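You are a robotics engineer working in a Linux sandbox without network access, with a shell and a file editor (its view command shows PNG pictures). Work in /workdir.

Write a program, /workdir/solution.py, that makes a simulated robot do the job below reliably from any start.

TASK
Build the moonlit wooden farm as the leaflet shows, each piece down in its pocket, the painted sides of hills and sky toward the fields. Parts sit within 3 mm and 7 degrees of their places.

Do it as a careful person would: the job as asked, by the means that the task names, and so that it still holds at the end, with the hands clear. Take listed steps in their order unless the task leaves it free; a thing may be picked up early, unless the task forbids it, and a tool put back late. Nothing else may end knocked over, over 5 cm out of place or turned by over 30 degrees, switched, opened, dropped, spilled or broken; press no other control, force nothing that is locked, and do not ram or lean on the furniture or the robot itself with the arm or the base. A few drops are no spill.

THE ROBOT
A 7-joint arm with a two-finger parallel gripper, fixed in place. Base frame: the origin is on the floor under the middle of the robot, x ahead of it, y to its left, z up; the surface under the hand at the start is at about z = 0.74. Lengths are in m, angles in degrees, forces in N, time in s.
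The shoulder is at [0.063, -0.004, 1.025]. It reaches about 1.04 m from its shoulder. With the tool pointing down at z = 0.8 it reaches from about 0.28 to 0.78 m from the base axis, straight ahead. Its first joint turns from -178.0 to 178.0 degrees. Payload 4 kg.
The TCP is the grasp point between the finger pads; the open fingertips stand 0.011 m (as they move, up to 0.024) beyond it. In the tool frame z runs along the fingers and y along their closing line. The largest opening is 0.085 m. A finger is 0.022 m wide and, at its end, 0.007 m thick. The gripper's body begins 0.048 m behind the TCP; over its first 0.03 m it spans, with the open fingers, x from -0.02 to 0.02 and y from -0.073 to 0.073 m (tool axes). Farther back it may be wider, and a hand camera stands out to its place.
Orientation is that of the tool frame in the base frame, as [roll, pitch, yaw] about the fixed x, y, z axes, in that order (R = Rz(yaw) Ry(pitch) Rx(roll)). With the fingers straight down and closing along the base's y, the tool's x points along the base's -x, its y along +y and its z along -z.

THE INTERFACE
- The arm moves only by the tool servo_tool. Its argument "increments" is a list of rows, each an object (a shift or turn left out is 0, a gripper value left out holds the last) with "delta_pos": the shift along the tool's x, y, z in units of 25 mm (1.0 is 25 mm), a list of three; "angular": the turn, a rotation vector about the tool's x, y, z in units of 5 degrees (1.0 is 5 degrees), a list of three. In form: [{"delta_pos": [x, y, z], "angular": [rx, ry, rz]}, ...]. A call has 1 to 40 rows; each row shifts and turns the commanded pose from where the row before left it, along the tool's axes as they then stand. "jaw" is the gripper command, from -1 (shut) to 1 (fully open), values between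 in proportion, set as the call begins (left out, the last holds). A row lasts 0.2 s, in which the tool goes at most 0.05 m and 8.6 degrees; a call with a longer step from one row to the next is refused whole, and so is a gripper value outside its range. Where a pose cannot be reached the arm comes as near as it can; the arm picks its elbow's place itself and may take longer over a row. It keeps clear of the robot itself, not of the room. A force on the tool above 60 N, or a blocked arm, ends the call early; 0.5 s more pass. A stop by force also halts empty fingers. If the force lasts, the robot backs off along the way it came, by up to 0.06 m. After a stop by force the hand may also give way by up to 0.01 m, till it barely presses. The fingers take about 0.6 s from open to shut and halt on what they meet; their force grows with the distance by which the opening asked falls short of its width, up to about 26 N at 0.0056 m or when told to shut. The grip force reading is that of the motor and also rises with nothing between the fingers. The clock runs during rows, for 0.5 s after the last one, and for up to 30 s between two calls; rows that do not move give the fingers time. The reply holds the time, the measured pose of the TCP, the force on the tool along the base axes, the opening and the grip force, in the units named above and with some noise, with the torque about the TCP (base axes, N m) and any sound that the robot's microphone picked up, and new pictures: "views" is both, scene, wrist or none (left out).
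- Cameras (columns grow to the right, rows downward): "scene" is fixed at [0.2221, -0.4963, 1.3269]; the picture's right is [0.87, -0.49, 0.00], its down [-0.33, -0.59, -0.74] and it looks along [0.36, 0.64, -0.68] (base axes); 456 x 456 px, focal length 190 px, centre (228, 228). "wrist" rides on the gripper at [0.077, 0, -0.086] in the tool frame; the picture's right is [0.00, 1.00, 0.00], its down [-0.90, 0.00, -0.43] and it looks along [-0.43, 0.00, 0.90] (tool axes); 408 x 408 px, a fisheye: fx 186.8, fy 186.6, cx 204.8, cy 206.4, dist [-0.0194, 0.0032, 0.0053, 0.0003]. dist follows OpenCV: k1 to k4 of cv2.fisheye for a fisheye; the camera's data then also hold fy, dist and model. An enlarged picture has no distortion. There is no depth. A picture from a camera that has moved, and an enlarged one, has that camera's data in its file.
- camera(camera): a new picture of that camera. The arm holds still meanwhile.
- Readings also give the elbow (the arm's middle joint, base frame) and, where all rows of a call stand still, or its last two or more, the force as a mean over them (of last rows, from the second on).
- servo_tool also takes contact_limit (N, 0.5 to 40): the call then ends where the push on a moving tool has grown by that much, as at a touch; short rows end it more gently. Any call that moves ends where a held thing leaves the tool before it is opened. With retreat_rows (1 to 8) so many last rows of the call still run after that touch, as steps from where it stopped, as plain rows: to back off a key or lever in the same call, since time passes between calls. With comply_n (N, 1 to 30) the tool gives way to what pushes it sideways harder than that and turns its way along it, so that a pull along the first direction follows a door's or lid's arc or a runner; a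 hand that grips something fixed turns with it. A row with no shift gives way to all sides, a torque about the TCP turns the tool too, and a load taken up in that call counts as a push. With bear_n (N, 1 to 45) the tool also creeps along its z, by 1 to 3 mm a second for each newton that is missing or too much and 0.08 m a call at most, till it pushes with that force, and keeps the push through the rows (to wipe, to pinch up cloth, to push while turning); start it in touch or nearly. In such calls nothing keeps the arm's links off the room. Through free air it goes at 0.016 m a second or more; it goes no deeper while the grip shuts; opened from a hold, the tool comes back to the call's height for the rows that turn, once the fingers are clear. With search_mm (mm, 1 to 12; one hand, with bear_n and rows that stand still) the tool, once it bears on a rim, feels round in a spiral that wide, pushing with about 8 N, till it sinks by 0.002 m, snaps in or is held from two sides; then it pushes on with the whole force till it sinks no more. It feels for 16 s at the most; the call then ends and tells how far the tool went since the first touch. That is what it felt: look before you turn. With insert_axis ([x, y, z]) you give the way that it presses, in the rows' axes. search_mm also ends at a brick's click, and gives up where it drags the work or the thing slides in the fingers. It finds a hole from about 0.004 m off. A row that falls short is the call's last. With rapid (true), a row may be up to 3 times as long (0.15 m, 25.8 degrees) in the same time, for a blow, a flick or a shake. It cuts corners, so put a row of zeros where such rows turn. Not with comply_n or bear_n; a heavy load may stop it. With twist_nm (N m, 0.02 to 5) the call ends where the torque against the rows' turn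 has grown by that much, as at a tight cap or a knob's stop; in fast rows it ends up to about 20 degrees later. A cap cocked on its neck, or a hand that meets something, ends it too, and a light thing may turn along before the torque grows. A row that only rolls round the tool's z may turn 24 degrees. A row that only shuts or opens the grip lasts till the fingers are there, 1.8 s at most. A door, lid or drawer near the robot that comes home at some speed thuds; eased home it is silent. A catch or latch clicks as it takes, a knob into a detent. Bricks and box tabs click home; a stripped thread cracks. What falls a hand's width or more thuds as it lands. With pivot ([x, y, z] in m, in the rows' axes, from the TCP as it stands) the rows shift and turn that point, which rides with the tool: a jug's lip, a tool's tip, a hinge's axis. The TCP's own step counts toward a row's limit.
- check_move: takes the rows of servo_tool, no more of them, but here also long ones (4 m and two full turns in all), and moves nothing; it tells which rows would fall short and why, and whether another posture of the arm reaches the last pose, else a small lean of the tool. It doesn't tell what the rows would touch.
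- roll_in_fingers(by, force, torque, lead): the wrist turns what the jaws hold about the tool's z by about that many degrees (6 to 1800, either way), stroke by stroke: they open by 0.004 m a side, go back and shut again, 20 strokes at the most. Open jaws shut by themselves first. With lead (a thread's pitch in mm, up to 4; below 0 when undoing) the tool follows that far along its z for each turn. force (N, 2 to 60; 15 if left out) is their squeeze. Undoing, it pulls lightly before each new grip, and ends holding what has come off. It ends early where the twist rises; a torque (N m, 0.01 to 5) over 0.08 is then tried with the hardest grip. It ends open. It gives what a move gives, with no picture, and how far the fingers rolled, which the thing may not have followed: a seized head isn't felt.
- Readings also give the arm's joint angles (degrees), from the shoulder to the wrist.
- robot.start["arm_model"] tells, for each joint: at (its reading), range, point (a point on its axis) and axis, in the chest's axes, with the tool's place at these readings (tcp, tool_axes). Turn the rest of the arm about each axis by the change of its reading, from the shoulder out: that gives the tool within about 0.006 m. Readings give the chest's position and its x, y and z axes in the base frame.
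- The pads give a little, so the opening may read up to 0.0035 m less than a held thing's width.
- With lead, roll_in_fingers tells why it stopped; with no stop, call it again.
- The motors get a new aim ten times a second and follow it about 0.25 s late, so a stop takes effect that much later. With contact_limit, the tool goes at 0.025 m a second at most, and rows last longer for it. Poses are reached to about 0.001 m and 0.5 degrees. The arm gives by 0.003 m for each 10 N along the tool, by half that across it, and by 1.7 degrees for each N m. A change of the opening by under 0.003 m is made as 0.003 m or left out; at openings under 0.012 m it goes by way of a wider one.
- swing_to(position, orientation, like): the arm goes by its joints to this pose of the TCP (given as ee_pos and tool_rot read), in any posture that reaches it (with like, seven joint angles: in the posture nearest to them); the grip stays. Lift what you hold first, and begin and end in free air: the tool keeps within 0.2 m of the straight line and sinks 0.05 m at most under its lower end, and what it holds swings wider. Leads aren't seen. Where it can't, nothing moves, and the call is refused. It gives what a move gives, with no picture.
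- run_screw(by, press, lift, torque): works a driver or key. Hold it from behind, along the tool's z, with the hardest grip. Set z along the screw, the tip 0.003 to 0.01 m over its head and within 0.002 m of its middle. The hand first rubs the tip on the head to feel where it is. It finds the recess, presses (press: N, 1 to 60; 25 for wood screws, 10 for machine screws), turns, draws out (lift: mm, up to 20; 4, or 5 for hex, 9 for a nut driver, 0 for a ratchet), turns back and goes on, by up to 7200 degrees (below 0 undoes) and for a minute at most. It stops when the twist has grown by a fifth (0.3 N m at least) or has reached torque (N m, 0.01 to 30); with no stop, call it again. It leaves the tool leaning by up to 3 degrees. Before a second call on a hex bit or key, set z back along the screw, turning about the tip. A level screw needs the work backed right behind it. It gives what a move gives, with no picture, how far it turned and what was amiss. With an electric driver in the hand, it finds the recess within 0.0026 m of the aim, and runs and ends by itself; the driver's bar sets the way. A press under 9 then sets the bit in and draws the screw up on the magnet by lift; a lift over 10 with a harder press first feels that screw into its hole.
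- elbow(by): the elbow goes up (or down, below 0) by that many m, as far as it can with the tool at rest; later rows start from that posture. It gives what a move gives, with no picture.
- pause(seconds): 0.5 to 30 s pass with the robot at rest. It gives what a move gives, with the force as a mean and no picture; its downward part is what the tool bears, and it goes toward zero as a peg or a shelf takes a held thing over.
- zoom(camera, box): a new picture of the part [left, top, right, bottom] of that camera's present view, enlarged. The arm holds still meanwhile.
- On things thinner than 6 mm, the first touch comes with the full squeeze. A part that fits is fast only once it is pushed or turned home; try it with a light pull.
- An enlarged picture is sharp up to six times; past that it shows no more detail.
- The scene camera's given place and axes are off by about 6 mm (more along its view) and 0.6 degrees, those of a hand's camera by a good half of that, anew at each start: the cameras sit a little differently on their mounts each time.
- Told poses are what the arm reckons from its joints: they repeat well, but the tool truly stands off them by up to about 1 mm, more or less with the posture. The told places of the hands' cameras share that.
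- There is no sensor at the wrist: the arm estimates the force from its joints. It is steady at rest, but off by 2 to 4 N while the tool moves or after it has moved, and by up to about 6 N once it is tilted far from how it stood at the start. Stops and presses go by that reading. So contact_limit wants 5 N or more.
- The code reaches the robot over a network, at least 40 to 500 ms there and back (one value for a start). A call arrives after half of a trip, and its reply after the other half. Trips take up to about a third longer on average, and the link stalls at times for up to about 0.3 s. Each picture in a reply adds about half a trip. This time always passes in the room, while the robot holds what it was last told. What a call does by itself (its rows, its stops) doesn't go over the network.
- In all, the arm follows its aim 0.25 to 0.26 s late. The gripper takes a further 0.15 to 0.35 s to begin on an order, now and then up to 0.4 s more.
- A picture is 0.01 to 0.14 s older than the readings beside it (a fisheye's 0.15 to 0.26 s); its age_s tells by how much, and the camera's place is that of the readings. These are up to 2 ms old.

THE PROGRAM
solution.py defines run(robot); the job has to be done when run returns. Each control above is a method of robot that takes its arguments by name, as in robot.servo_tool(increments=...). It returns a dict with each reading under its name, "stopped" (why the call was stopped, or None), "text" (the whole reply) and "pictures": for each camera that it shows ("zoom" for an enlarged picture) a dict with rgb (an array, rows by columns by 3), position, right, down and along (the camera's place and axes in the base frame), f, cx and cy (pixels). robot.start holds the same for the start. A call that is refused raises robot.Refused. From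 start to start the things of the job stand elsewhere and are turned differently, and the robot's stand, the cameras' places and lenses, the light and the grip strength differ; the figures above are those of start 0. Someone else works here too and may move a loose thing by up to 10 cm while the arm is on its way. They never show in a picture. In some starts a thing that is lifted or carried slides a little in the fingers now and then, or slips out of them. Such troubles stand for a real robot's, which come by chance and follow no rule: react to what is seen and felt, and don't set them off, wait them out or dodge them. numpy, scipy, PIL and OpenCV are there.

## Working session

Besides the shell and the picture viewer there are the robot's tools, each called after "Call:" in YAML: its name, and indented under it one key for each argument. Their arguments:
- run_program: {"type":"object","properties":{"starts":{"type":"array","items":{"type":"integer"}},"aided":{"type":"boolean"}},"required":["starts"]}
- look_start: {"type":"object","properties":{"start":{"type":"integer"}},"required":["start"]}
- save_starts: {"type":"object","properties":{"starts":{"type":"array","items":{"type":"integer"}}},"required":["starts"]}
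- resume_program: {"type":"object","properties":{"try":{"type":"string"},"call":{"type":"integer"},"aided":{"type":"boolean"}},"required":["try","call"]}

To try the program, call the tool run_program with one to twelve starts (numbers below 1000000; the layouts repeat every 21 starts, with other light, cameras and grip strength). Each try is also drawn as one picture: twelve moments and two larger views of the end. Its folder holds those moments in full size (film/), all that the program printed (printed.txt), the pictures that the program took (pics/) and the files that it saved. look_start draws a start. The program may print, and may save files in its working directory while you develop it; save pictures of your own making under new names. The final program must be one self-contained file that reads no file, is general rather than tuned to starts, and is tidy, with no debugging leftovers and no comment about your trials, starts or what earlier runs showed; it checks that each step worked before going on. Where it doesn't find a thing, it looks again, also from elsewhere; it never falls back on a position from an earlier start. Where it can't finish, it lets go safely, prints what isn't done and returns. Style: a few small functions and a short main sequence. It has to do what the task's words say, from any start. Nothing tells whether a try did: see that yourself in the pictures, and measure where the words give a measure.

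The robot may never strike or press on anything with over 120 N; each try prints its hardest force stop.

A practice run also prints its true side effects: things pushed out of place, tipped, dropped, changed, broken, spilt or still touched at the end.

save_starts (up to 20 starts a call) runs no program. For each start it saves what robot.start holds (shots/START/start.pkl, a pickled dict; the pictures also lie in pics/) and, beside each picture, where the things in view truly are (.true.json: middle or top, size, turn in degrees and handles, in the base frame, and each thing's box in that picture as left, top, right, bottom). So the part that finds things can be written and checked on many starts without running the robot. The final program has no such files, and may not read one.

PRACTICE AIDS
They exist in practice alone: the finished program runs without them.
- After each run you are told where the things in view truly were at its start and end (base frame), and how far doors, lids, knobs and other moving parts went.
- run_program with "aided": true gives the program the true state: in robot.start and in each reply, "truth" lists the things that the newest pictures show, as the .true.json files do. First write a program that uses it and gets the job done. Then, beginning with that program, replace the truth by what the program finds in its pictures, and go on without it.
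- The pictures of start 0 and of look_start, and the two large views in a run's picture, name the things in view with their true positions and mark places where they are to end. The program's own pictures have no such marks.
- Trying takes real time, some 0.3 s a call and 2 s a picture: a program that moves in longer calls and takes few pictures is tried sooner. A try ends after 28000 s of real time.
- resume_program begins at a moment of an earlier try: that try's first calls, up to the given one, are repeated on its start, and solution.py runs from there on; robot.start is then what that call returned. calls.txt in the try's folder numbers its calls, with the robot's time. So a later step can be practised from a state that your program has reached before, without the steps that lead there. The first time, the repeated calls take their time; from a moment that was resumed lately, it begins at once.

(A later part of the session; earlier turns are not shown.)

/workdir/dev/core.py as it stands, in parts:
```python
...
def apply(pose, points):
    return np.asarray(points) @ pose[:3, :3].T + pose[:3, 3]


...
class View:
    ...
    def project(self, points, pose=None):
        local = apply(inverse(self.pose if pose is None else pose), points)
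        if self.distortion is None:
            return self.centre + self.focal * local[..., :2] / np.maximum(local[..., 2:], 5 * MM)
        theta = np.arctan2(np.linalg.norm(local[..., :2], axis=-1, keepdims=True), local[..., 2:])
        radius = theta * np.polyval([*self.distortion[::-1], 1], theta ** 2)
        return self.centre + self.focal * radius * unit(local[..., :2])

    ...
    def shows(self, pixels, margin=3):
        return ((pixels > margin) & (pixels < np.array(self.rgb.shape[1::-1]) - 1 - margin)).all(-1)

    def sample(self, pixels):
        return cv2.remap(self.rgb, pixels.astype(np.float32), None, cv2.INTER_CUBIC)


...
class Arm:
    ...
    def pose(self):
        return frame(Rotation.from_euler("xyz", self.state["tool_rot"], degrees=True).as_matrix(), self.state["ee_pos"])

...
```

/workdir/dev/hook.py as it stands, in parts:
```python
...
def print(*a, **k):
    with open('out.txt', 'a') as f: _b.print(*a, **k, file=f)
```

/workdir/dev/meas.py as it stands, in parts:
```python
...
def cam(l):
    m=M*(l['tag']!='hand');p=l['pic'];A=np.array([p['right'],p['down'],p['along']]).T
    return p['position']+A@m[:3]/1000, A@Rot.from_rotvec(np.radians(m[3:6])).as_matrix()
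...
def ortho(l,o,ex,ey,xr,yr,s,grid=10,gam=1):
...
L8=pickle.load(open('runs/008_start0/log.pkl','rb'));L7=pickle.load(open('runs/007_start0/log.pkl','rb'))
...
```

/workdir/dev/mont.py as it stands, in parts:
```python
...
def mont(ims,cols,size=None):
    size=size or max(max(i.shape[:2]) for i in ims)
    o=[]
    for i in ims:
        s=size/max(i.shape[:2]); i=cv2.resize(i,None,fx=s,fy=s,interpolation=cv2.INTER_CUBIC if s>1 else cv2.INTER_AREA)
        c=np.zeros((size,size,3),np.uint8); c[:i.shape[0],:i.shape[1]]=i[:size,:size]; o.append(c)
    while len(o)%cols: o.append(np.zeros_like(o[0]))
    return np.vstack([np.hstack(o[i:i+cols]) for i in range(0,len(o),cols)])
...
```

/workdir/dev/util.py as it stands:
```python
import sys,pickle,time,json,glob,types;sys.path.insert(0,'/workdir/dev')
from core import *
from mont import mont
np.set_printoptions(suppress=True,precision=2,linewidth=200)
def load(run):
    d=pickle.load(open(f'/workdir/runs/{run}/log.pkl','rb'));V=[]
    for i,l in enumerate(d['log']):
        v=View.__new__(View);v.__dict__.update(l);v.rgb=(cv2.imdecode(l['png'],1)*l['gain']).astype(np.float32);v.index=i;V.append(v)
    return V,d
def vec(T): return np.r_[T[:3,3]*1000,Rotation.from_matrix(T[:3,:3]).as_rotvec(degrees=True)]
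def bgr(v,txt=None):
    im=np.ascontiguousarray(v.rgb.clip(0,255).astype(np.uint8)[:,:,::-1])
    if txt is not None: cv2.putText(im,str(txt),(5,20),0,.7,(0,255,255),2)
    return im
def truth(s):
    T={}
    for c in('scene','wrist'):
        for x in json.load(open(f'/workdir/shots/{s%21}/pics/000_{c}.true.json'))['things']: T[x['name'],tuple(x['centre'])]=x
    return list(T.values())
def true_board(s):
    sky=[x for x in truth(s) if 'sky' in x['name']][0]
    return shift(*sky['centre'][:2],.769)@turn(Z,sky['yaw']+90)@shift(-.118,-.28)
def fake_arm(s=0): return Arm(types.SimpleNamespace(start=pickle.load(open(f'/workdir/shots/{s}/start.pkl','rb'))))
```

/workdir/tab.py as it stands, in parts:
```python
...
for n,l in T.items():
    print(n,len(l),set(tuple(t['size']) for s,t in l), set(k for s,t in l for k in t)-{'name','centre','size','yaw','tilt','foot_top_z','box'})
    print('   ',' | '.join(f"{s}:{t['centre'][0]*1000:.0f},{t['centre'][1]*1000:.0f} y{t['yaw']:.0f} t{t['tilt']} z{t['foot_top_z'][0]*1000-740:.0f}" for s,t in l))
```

```bash
cd /workdir/dev && cat mont.py && cat > v1.py <<'EOF'
from util import *
cal=pickle.load(open('cal13.pkl','rb'))
s=int(sys.argv[1]);V,d=load(f'013_start{s}')
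print(V[10].rgb.shape)
cv2.imwrite('../pics/a.png',mont([bgr(V[i],i) for i in (14,15,16,17,13,12,11,10)],4,480))
EOF
python3 v1.py 1
```

```text
import sys,cv2,numpy as np
def mont(ims,cols,size=None):
    size=size or max(max(i.shape[:2]) for i in ims)
    o=[]
    for i in ims:
        s=size/max(i.shape[:2]); i=cv2.resize(i,None,fx=s,fy=s,interpolation=cv2.INTER_CUBIC if s>1 else cv2.INTER_AREA)
        c=np.zeros((size,size,3),np.uint8); c[:i.shape[0],:i.shape[1]]=i[:size,:size]; o.append(c)
    while len(o)%cols: o.append(np.zeros_like(o[0]))
    return np.vstack([np.hstack(o[i:i+cols]) for i in range(0,len(o),cols)])
if __name__=='__main__':
    out,cols,size=sys.argv[1],int(sys.argv[2]),int(sys.argv[3])
    cv2.imwrite(out,mont([cv2.imread(f) for f in sys.argv[4:]],cols,size))
(408, 408, 3)
```

View /workdir/pics/a.png

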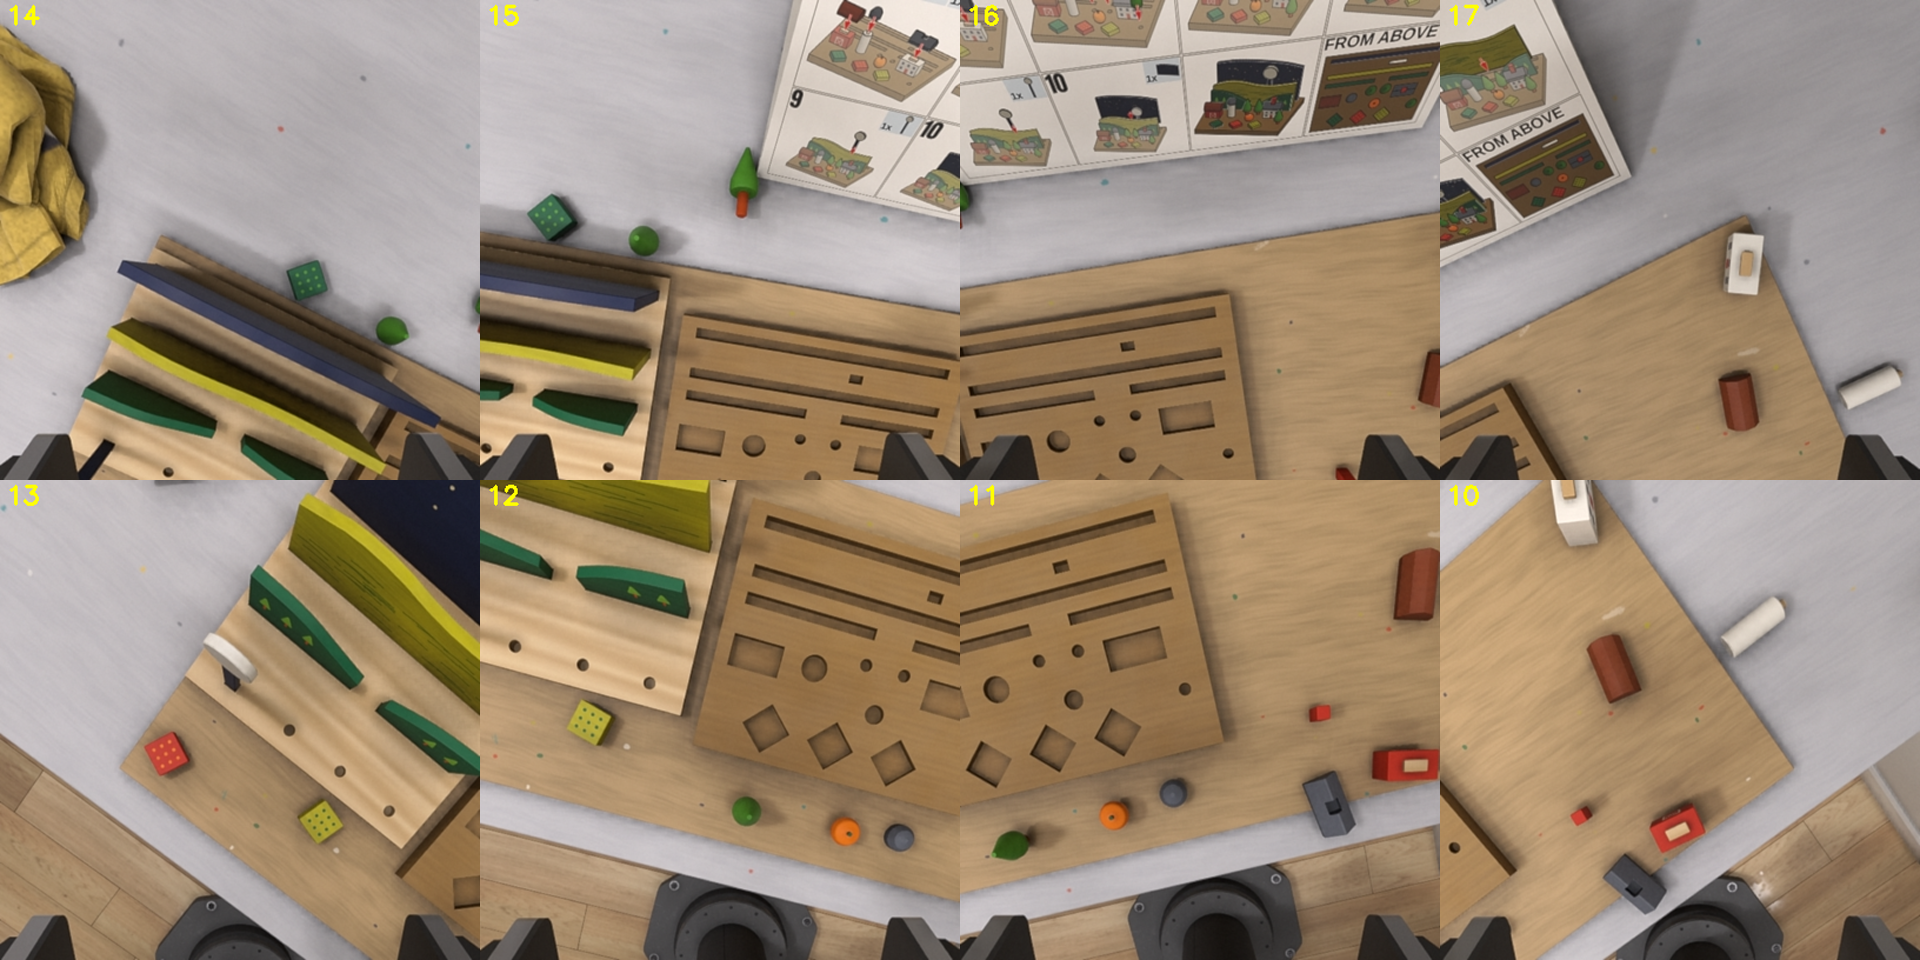

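```bash
cd /workdir/dev && cat > v2.py <<'EOF'
from util import *
cal=pickle.load(open('cal13.pkl','rb'))
ims=[]
for s in cal:
    V,d=load(f'013_start{s}');B,M=cal[s]
    for v in V: v.pose=v.told@M
    pts=apply(B,np.array([(x,y,0) for x in(-.095,-.04,.071) for y in(-.09,.03,.06,.12)]))
    col=np.median([np.median(v.sample(v.project(pts)[None])[0][v.shows(v.project(pts))],0) for v in V[2:7]],0);print(s,col)
    g=np.array([165,125,80])/col
    xs=np.arange(.36,-.26,-.0012);ys=np.arange(.5,-.55,-.0012)
    P=apply(B,np.stack(np.meshgrid(xs,ys,[-.01],indexing='ij'),-1)[:,:,0])
    best=np.full(P.shape[:2],1e9);im=np.zeros(P.shape,np.float32)
    for v in V[10:18]:
        u=v.project(P);dd=np.linalg.norm(P[...,:2]-v.pose[:2,3],axis=-1)+1e10*~v.shows(u)
        m=dd<best;im[m]=v.sample(u)[m];best[m]=dd[m]
    im=np.ascontiguousarray((im*g).clip(0,255).astype(np.uint8)[:,:,::-1]);cv2.putText(im,str(s),(5,30),0,1,(0,255,255),2);ims.append(cv2.resize(im,None,fx=.72,fy=.72,interpolation=cv2.INTER_AREA))
ims+=[ims[0]*0]*2
cv2.imwrite('../pics/a.png',np.vstack([np.hstack(ims[i:i+3]) for i in range(0,12,3)]))
EOF
python3 v2.py
```

```text
0 [161.83 132.31  85.52]
1 [147.29 112.12  73.1 ]
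2 [159.09 120.36  70.97]
4 [175.1  125.15  73.33]
7 [154.02 122.39  79.23]
8 [153.67 118.58  76.59]
10 [163.17 121.83  72.14]
13 [175.74 137.75  88.49]
14 [142.84 109.8   65.67]
15 [163.92 122.98  72.18]
```

View /workdir/pics/a.png

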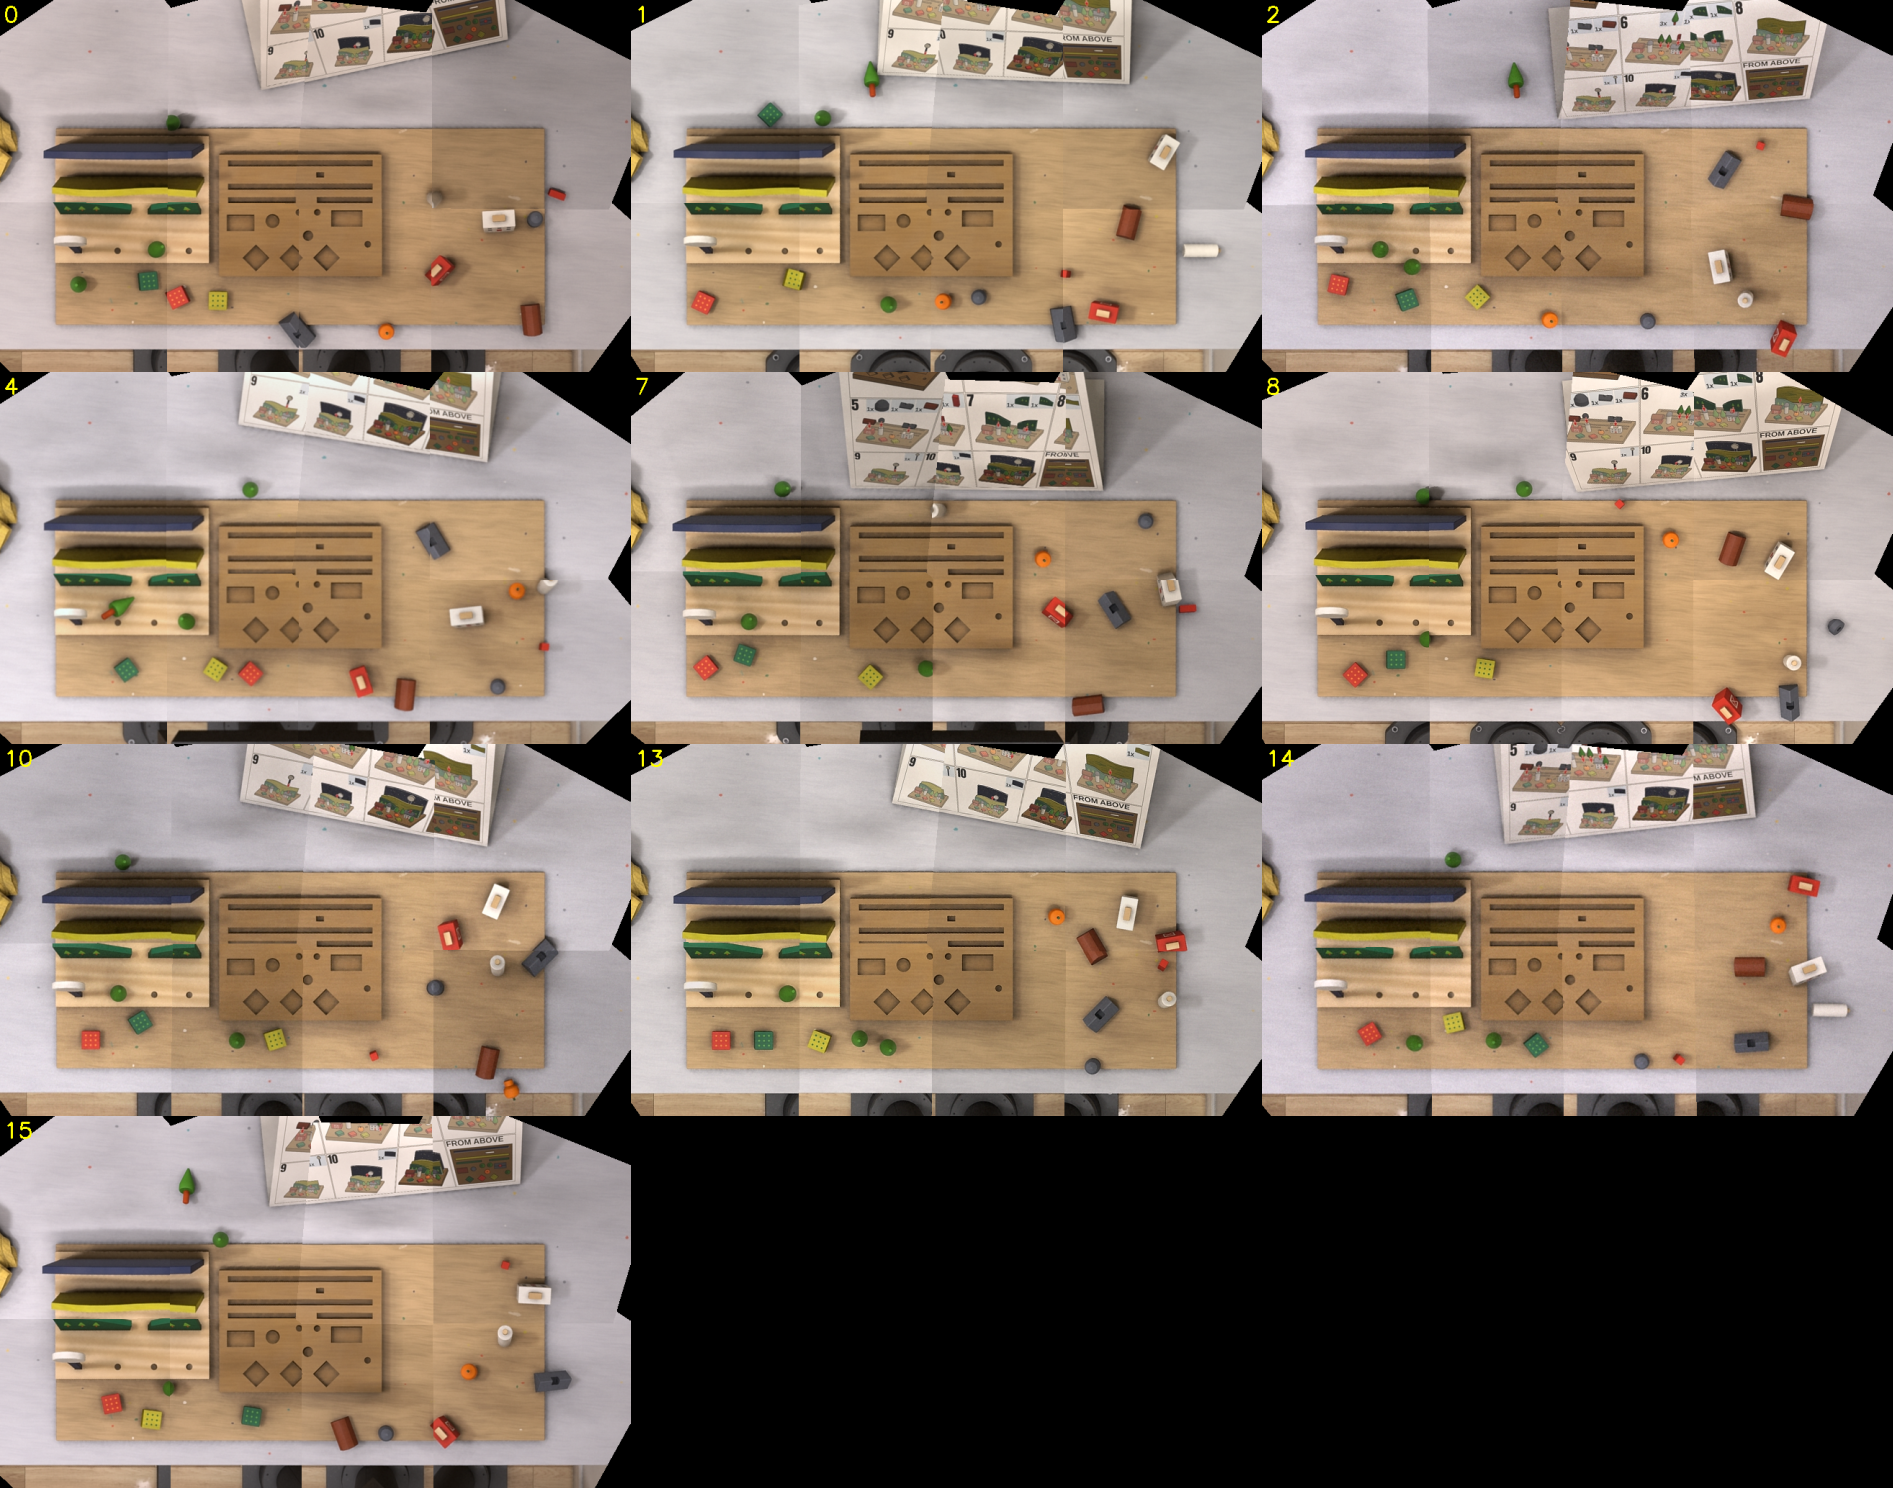

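```bash
cd /workdir && ls runs/013_start1 && python3 - <<'EOF'
import sys;sys.path.insert(0,'dev')
from meas import *
print([(i,l['tag']) for i,l in enumerate(L7)]);print([(i,l['tag']) for i,l in enumerate(L8)]);print(L7[0].keys())
ims=[]
for n,L in(('7',L7),('8',L8)):
  for i,l in enumerate(L):
    if l['tag'] in('hand','leaf'): continue
    im=l['pic']['rgb'][:,:,::-1].copy();cv2.putText(im,f"{n}.{i}",(5,25),0,.9,(0,255,255),2);ims.append(im)
print(len(ims))
cv2.imwrite('pics/a.png',mont(ims,8,240))
from util import truth
for x in truth(0): print(x['name'],x['centre'],x['size'],x['yaw'],x['tilt'],x['foot_top_z'])
EOF
```

```text
calls.txt
film
film.png
log.pkl
out.txt
pics
printed.txt
solution.py
[(0, 'multi'), (1, 'multi'), (2, 'multi'), (3, 'multi'), (4, 'multi'), (5, 'multi'), (6, 'tile'), (7, 'tile'), (8, 'tree'), (9, 'barn'), (10, 'barn'), (11, 'barn'), (12, 'broof'), (13, 'broof'), (14, 'house'), (15, 'house'), (16, 'hroof'), (17, 'hroof'), (18, 'hroof'), (19, 'chim'), (20, 'chim'), (21, 'silo'), (22, 'silo'), (23, 'pump'), (24, 'pump'), (25, 'cap'), (26, 'cap')]
[(0, 'hand'), (1, 'hand'), (2, 'hand'), (3, 'hand'), (4, 'hand'), (5, 'hand'), (6, 'tree'), (7, 'tree'), (8, 'moon'), (9, 'wide'), (10, 'wide'), (11, 'narrow'), (12, 'narrow'), (13, 'sky'), (14, 'sky'), (15, 'sky'), (16, 'sky'), (17, 'sky'), (18, 'house'), (19, 'broof'), (20, 'leaf'), (21, 'leaf'), (22, 'leaf')]
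dict_keys(['tag', 'pic', 'p', 'R', 'q', 'gap', 'truth'])
41
night sky panel [0.593, 0.326, 0.823] [0.24, 0.009, 0.139] -90.0 0 [0.753, 0.892]
olive hill panel [0.538, 0.326, 0.801] [0.24, 0.009, 0.096] -90.0 0 [0.753, 0.849]
wide green hill [0.483, 0.388, 0.79] [0.115, 0.009, 0.074] -90.0 0 [0.753, 0.827]
narrow green hill [0.483, 0.256, 0.789] [0.09, 0.009, 0.072] -90.0 0 [0.753, 0.825]
wooden moon [0.418, 0.416, 0.821] [0.04, 0.008, 0.136] -90.0 0 [0.753, 0.889]
wooden tree [0.363, 0.414, 0.782] [0.026, 0.026, 0.066] 59.0 0 [0.749, 0.815]
wooden tree [0.418, 0.291, 0.786] [0.026, 0.026, 0.066] -90.0 0 [0.753, 0.819]
green field tile [0.368, 0.3, 0.758] [0.03, 0.03, 0.018] 6.0 0 [0.749, 0.767]
red field tile [0.341, 0.25, 0.758] [0.03, 0.03, 0.018] -154.0 0 [0.749, 0.767]
olive field tile [0.336, 0.183, 0.758] [0.03, 0.03, 0.018] 89.0 0 [0.749, 0.767]
wooden barn [0.385, -0.187, 0.769] [0.044, 0.026, 0.041] 136.0 0 [0.749, 0.79]
barn roof [0.304, -0.34, 0.76] [0.05, 0.032, 0.023] -174.0 0 [0.749, 0.772]
wooden farmhouse [0.465, -0.285, 0.771] [0.05, 0.026, 0.045] -87.0 0 [0.749, 0.794]
farmhouse roof [0.283, 0.052, 0.76] [0.056, 0.032, 0.025] -142.0 13 [0.74, 0.779]
wooden chimney [0.51, -0.385, 0.746] [0.012, 0.012, 0.028] 70.0 90 [0.74, 0.752]
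wooden silo [0.505, -0.178, 0.78] [0.022, 0.022, 0.062] -107.0 0 [0.749, 0.811]
```

View /workdir/pics/a.png

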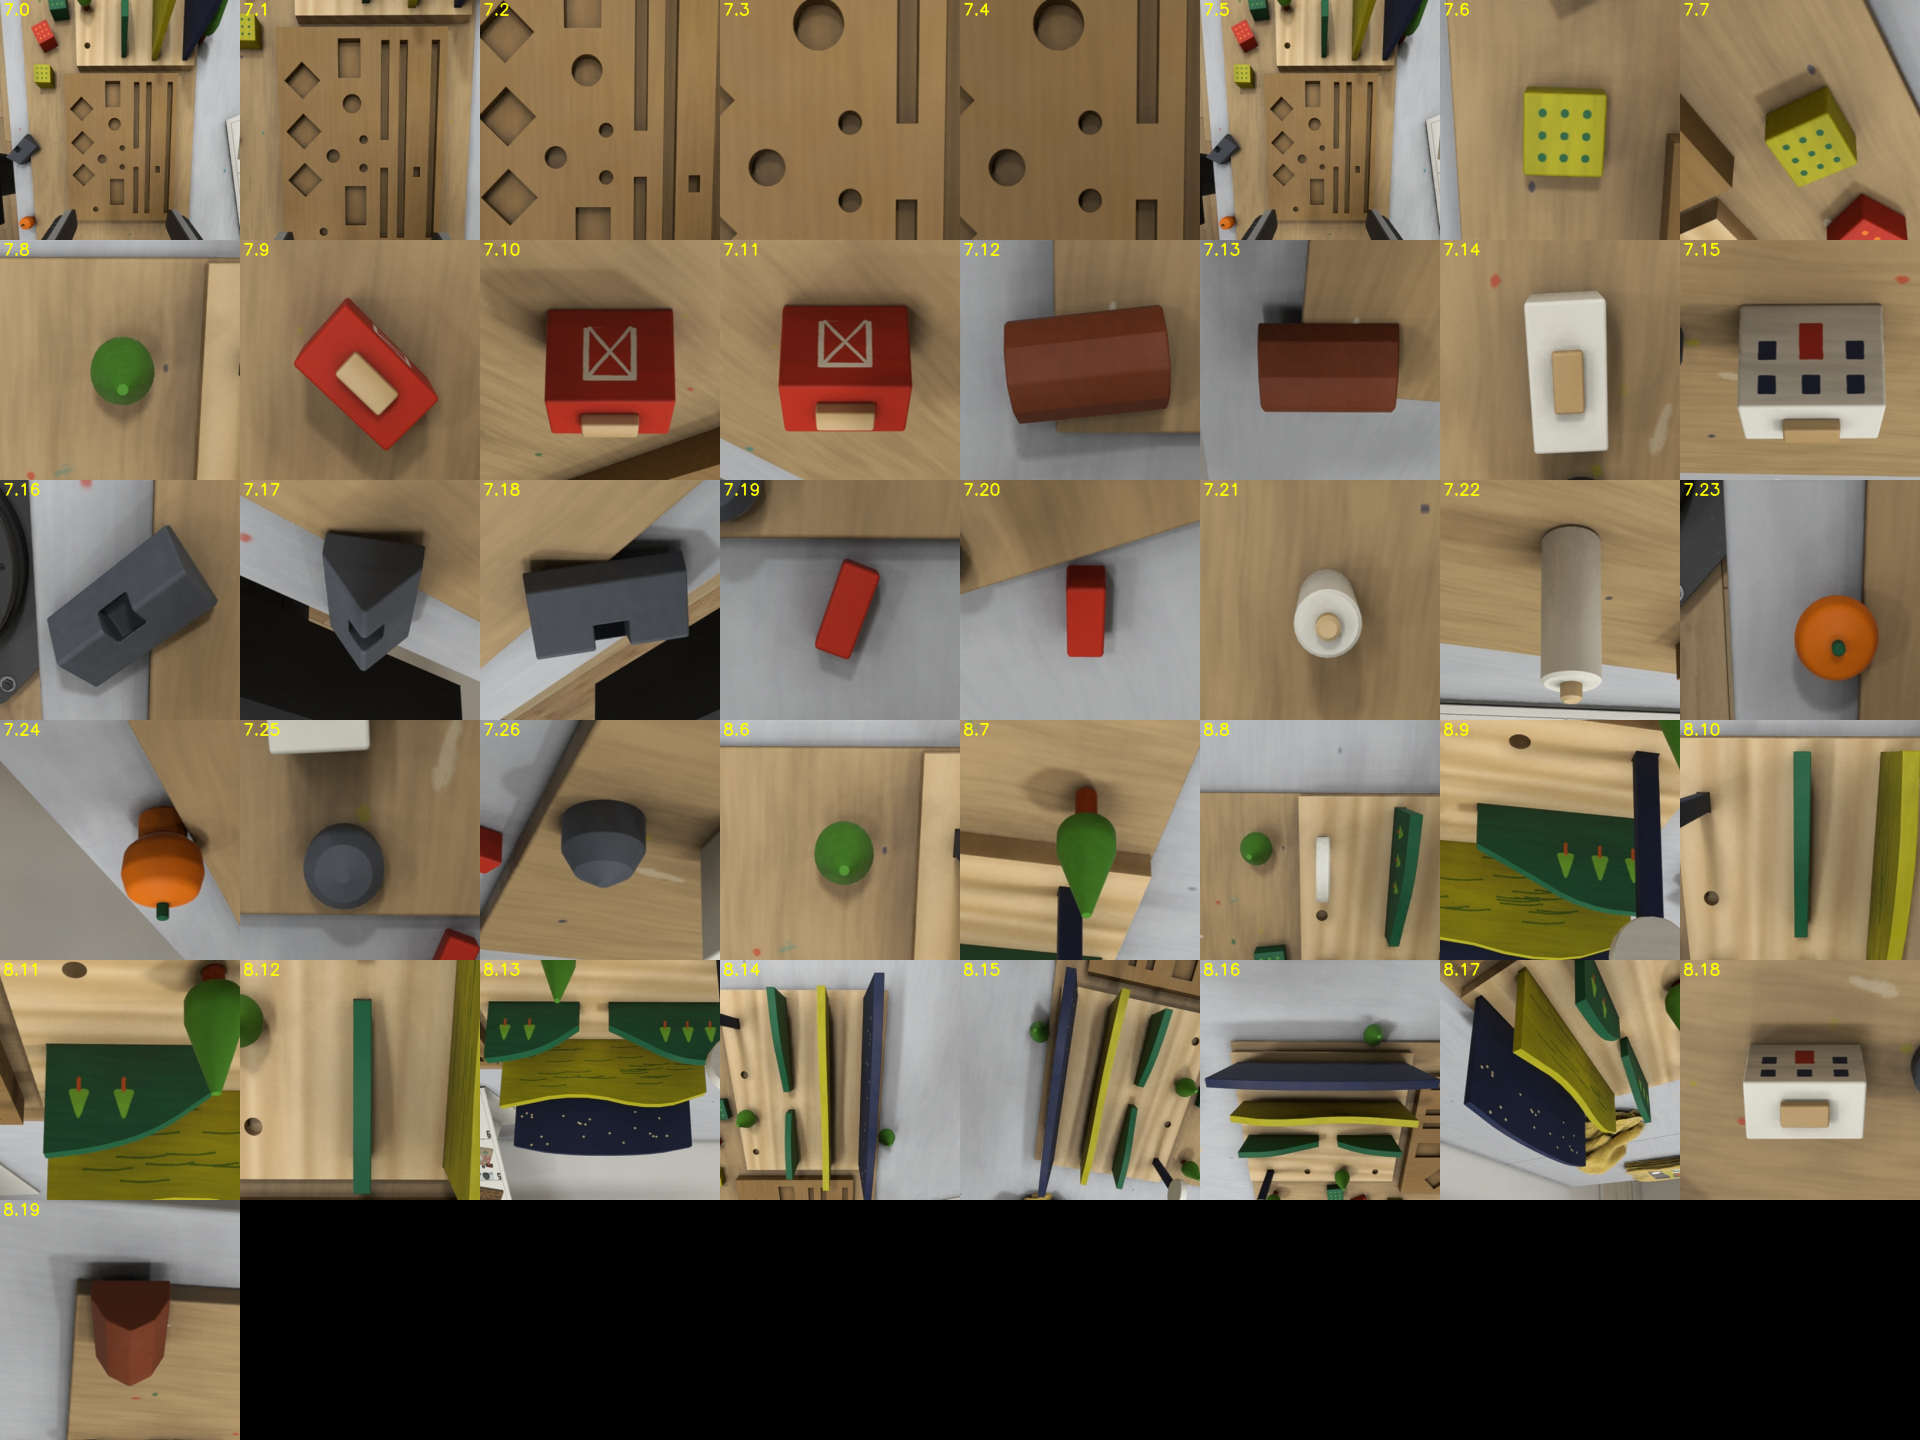

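```bash
cd /workdir && python3 - <<'EOF'
import sys;sys.path.insert(0,'dev')
from meas import *
T={}
for l in L7+L8:
    for x in (l.get('truth') or []): T[x['name'],tuple(x['centre'])]=x
for k,x in T.items():
    if any(w in k[0] for w in('dome','pump','leaf','plank','tree','rack','cloth')): print(x)
print(set(k[0] for k in T))
def side(l,P,r,h,s):
    d=cam(l)[0]-P;print(np.degrees(np.arctan2(d[2],np.hypot(*d[:2]))));e=np.cross([0,0,1],d);e/=np.linalg.norm(e);return ortho(l,P,e,[0,0,1],(-r,r),(-10,h),s,5,.7)
g=lambda n:[x for k,x in T.items() if n in k[0]][0]
foot=lambda x:np.r_[x['centre'][:2],x['foot_top_z'][0]]
ims=[side(L7[24],foot(g('pump')),25,40,12),side(L7[26],foot(g('dome')),20,30,15),side(L8[7],np.array([.363,.414,.749]),40,70,7.5)]
for l,n,hl in((L8[19],'barn roof',.025),):
    x=g(n);a=np.radians(x['yaw']);u=np.array([np.cos(a),np.sin(a),0]);P=foot(x);u*=np.sign(u@(cam(l)[0]-P))
    ims.append(ortho(l,P+u*hl,np.cross([0,0,1],u),[0,0,1],(-20,20),(-10,30),15,5,.6))
ims+=[cv2.resize((255*(L7[17]['pic']['rgb'][::-1,::-1,::-1]/255)**.5).astype(np.uint8)[50:350,50:350],(600,600)),side(L7[22],foot(g('wooden silo')),40,70,7.5)]
cv2.imwrite('pics/a.png',mont(ims,3,600))
EOF
```

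```text
{'name': 'wooden tree', 'centre': [0.363, 0.414, 0.782], 'size': [0.026, 0.026, 0.066], 'yaw': 59.0, 'tilt': 0, 'foot_top_z': [0.749, 0.815]}
{'name': 'wooden tree', 'centre': [0.418, 0.291, 0.786], 'size': [0.026, 0.026, 0.066], 'yaw': -90.0, 'tilt': 0, 'foot_top_z': [0.753, 0.819]}
{'name': 'wooden tree', 'centre': [0.632, 0.258, 0.773], 'size': [0.026, 0.026, 0.066], 'yaw': -75.0, 'tilt': 0, 'foot_top_z': [0.74, 0.806]}
{'red field tile', 'night sky panel', 'wooden barn', 'farmhouse roof', 'wooden chimney', 'olive hill panel', 'wooden silo', 'wooden tree', 'barn roof', 'green field tile', 'narrow green hill', 'wide green hill', 'olive field tile', 'wooden farmhouse', 'wooden moon'}Traceback (most recent call last):
  File "<stdin>", line 13, in <module>
  File "<stdin>", line 11, in <lambda>
IndexError: list index out of range
```

View /workdir/pics/a.png

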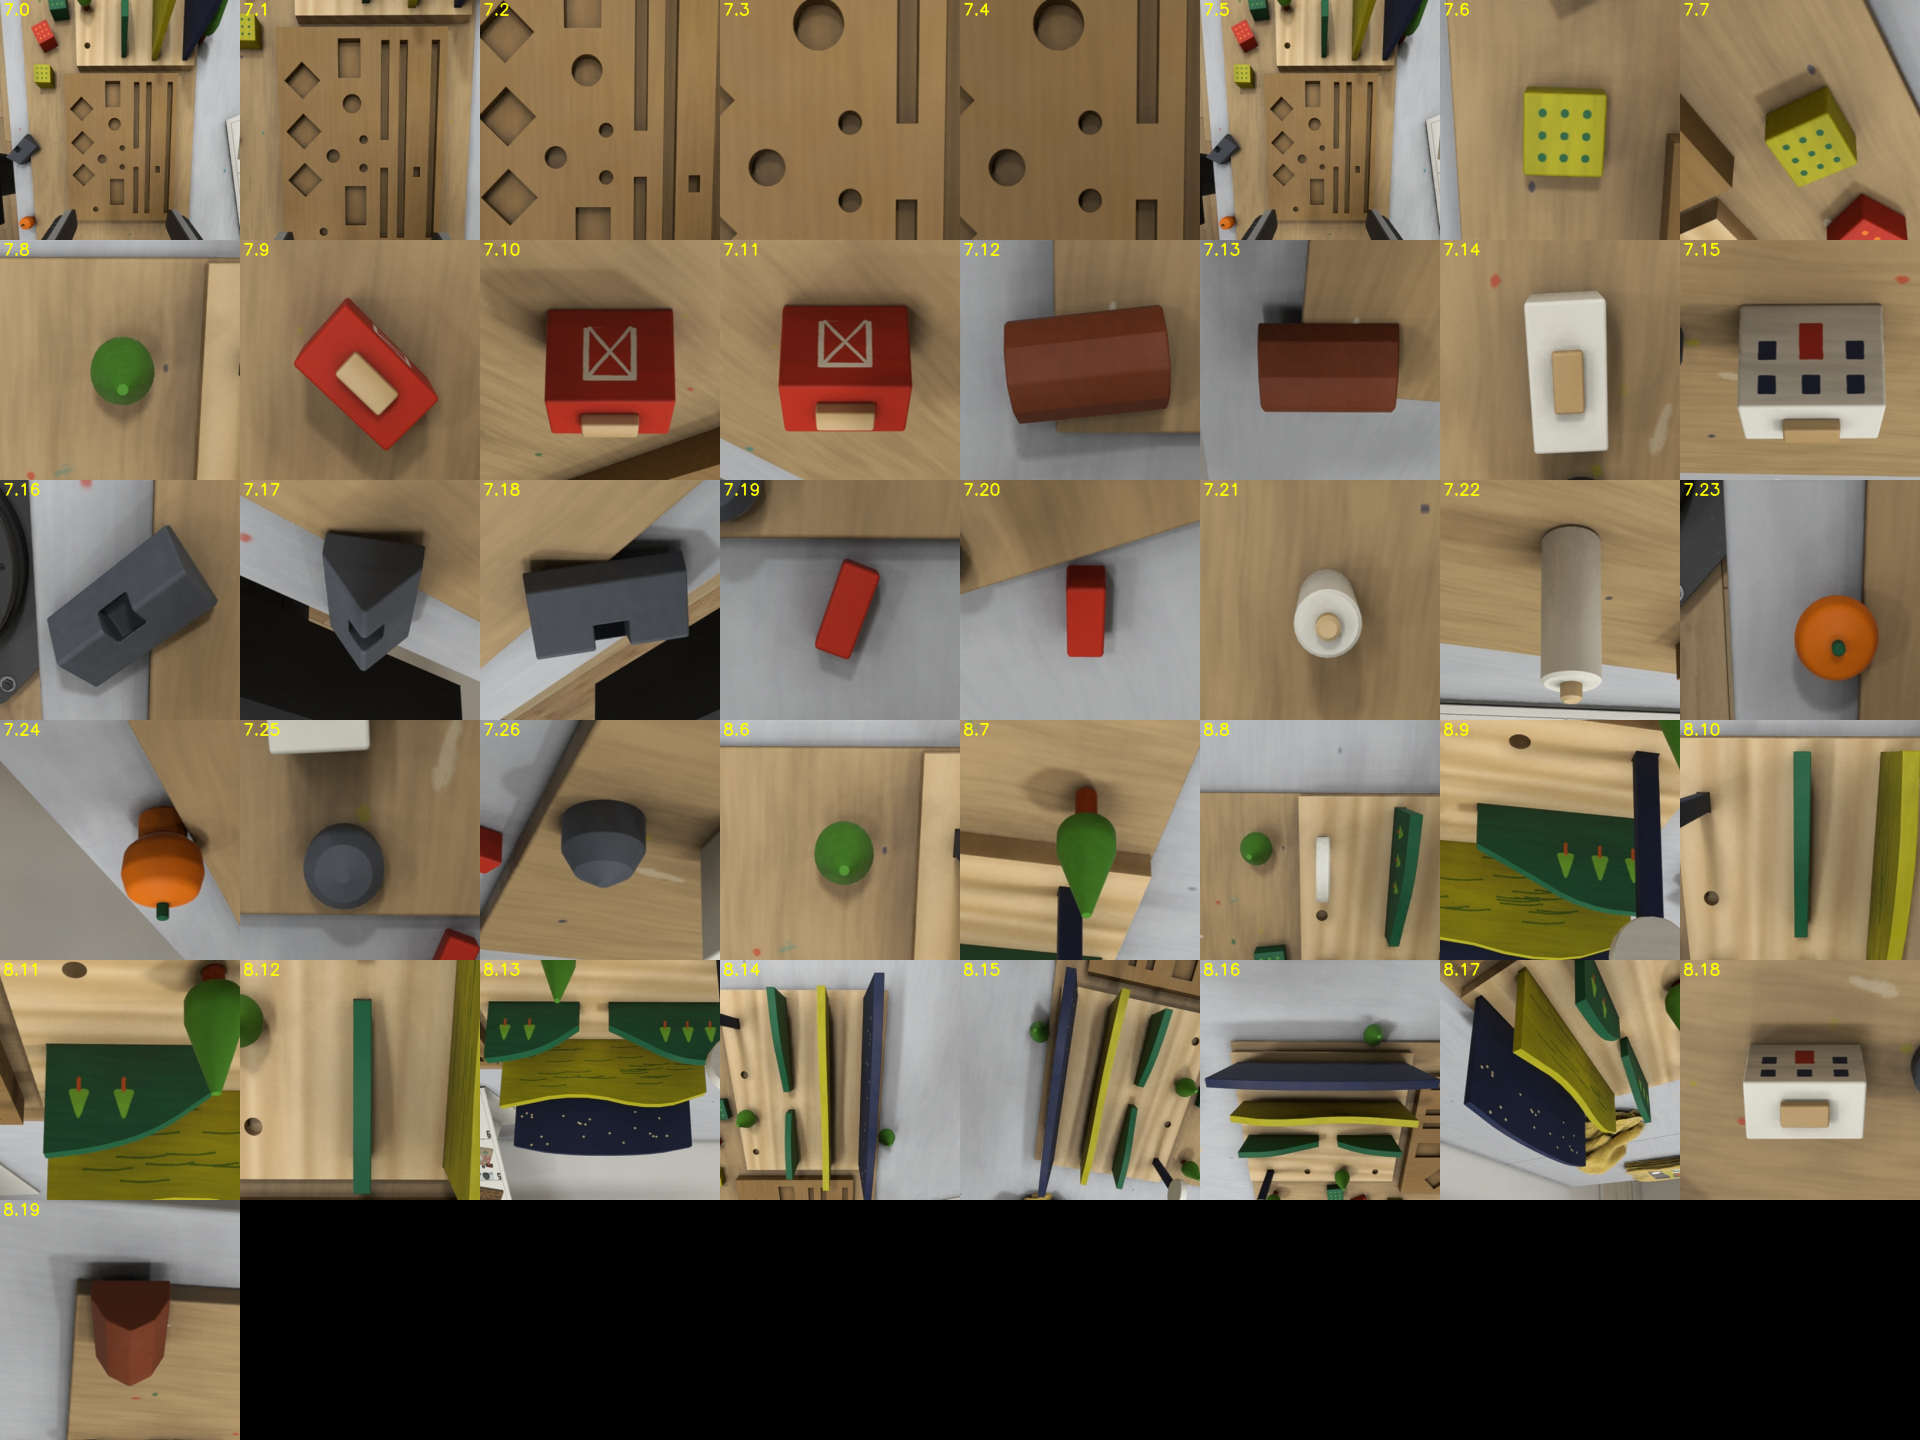

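```bash
cd /workdir && python3 - <<'EOF'
import sys,glob,json;sys.path.insert(0,'dev')
seen={}
for f in glob.glob('shots/*/pics/*.true.json')+glob.glob('runs/*/pics/*.true.json'):
    for x in json.load(open(f))['things']:
        seen.setdefault(x['name'],[]).append((f,x))
for k,v in seen.items(): print(k,len(v),v[0][1]['size'])
for k in seen:
    if 'leaf' in k or 'plank' in k:
        for f,x in seen[k][:8]: print(f,x)
from meas import *
def side(l,P,r,h,s):
    d=cam(l)[0]-P;print(np.degrees(np.arctan2(d[2],np.hypot(*d[:2]))));e=np.cross([0,0,1],d);e/=np.linalg.norm(e);return ortho(l,P,e,[0,0,1],(-r,r),(-10,h),s,5,.7)
def tri(*obs):
    A=np.zeros((3,3));b=np.zeros(3)
    for l,(u,v) in obs:
        o,R=cam(l);p=l['pic'];d=R@np.array([(u*408/240-p['cx'])/p['f'],(v*408/240-p['cy'])/p['f'],1]);d/=np.linalg.norm(d);N=np.eye(3)-np.outer(d,d);A+=N;b+=N@o
    return np.linalg.solve(A,b)
pu=tri((L7[23],(158.5,168.5)),(L7[24],(162.5,198)));do=tri((L7[25],(103.5,158)),(L7[26],(124,167)));print(pu,do)
ims=[side(L7[24],np.r_[pu[:2],.74],25,40,12),side(L7[26],np.r_[do[:2],.7487],20,30,15),side(L8[7],np.array([.363,.414,.749]),40,70,7.5)]
l=L8[19];a=np.radians(-174);u=np.array([np.cos(a),np.sin(a),0]);P=np.array([.304,-.34,.7487]);u*=np.sign(u@(cam(l)[0]-P))
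ims.append(ortho(l,P+u*.025,np.cross([0,0,1],u),[0,0,1],(-20,20),(-10,30),15,5,.6))
ims+=[cv2.resize((255*(L7[17]['pic']['rgb'][::-1,::-1,::-1]/255)**.5).astype(np.uint8)[50:350,50:350],(600,600)),side(L7[22],np.array([.505,-.178,.7487]),40,70,7.5)]
cv2.imwrite('pics/b.png',mont(ims,3,520))
EOF
```

```text
night sky panel 46 [0.24, 0.009, 0.139]
olive hill panel 46 [0.24, 0.009, 0.096]
wide green hill 46 [0.115, 0.009, 0.074]
narrow green hill 46 [0.09, 0.009, 0.072]
wooden moon 46 [0.04, 0.008, 0.136]
wooden tree 132 [0.026, 0.026, 0.066]
green field tile 46 [0.03, 0.03, 0.018]
red field tile 46 [0.03, 0.03, 0.018]
olive field tile 46 [0.03, 0.03, 0.018]
wooden barn 46 [0.044, 0.026, 0.041]
barn roof 46 [0.05, 0.032, 0.023]
wooden farmhouse 46 [0.05, 0.026, 0.045]
farmhouse roof 46 [0.056, 0.032, 0.025]
wooden chimney 40 [0.012, 0.012, 0.028]
wooden silo 12 [0.022, 0.022, 0.062]
[ 0.28438839 -0.09588368  0.77473948] [ 0.47239033 -0.34435444  0.77155889]
27.539493871385595
27.36515347826819
44.18127327458446
31.43197579691021
```

View /workdir/pics/b.png

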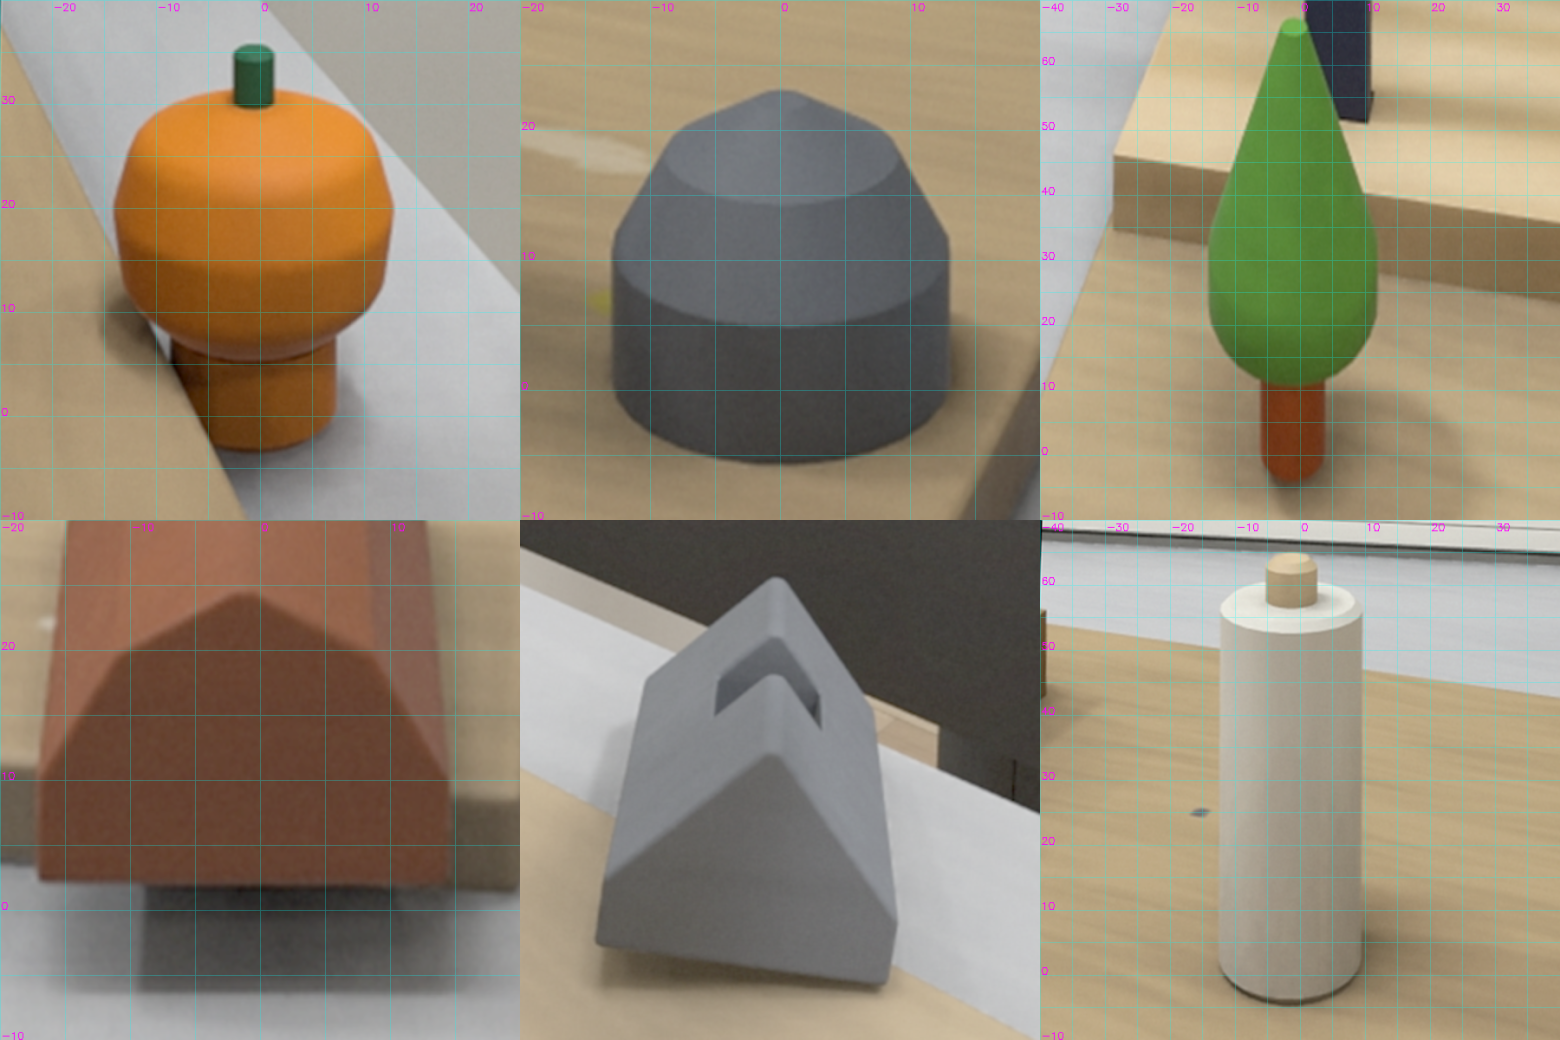

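```bash
cd /workdir && grep -rl "leaflet\|silo dome" runs --include=*.txt --include=*.json | head; head -c 600 runs/013_start1/printed.txt; ls runs/013_start1/pics | head -5
```

```text
000_scene.json
000_scene.png
000_wrist.json
000_wrist.png
005_wrist.json
```

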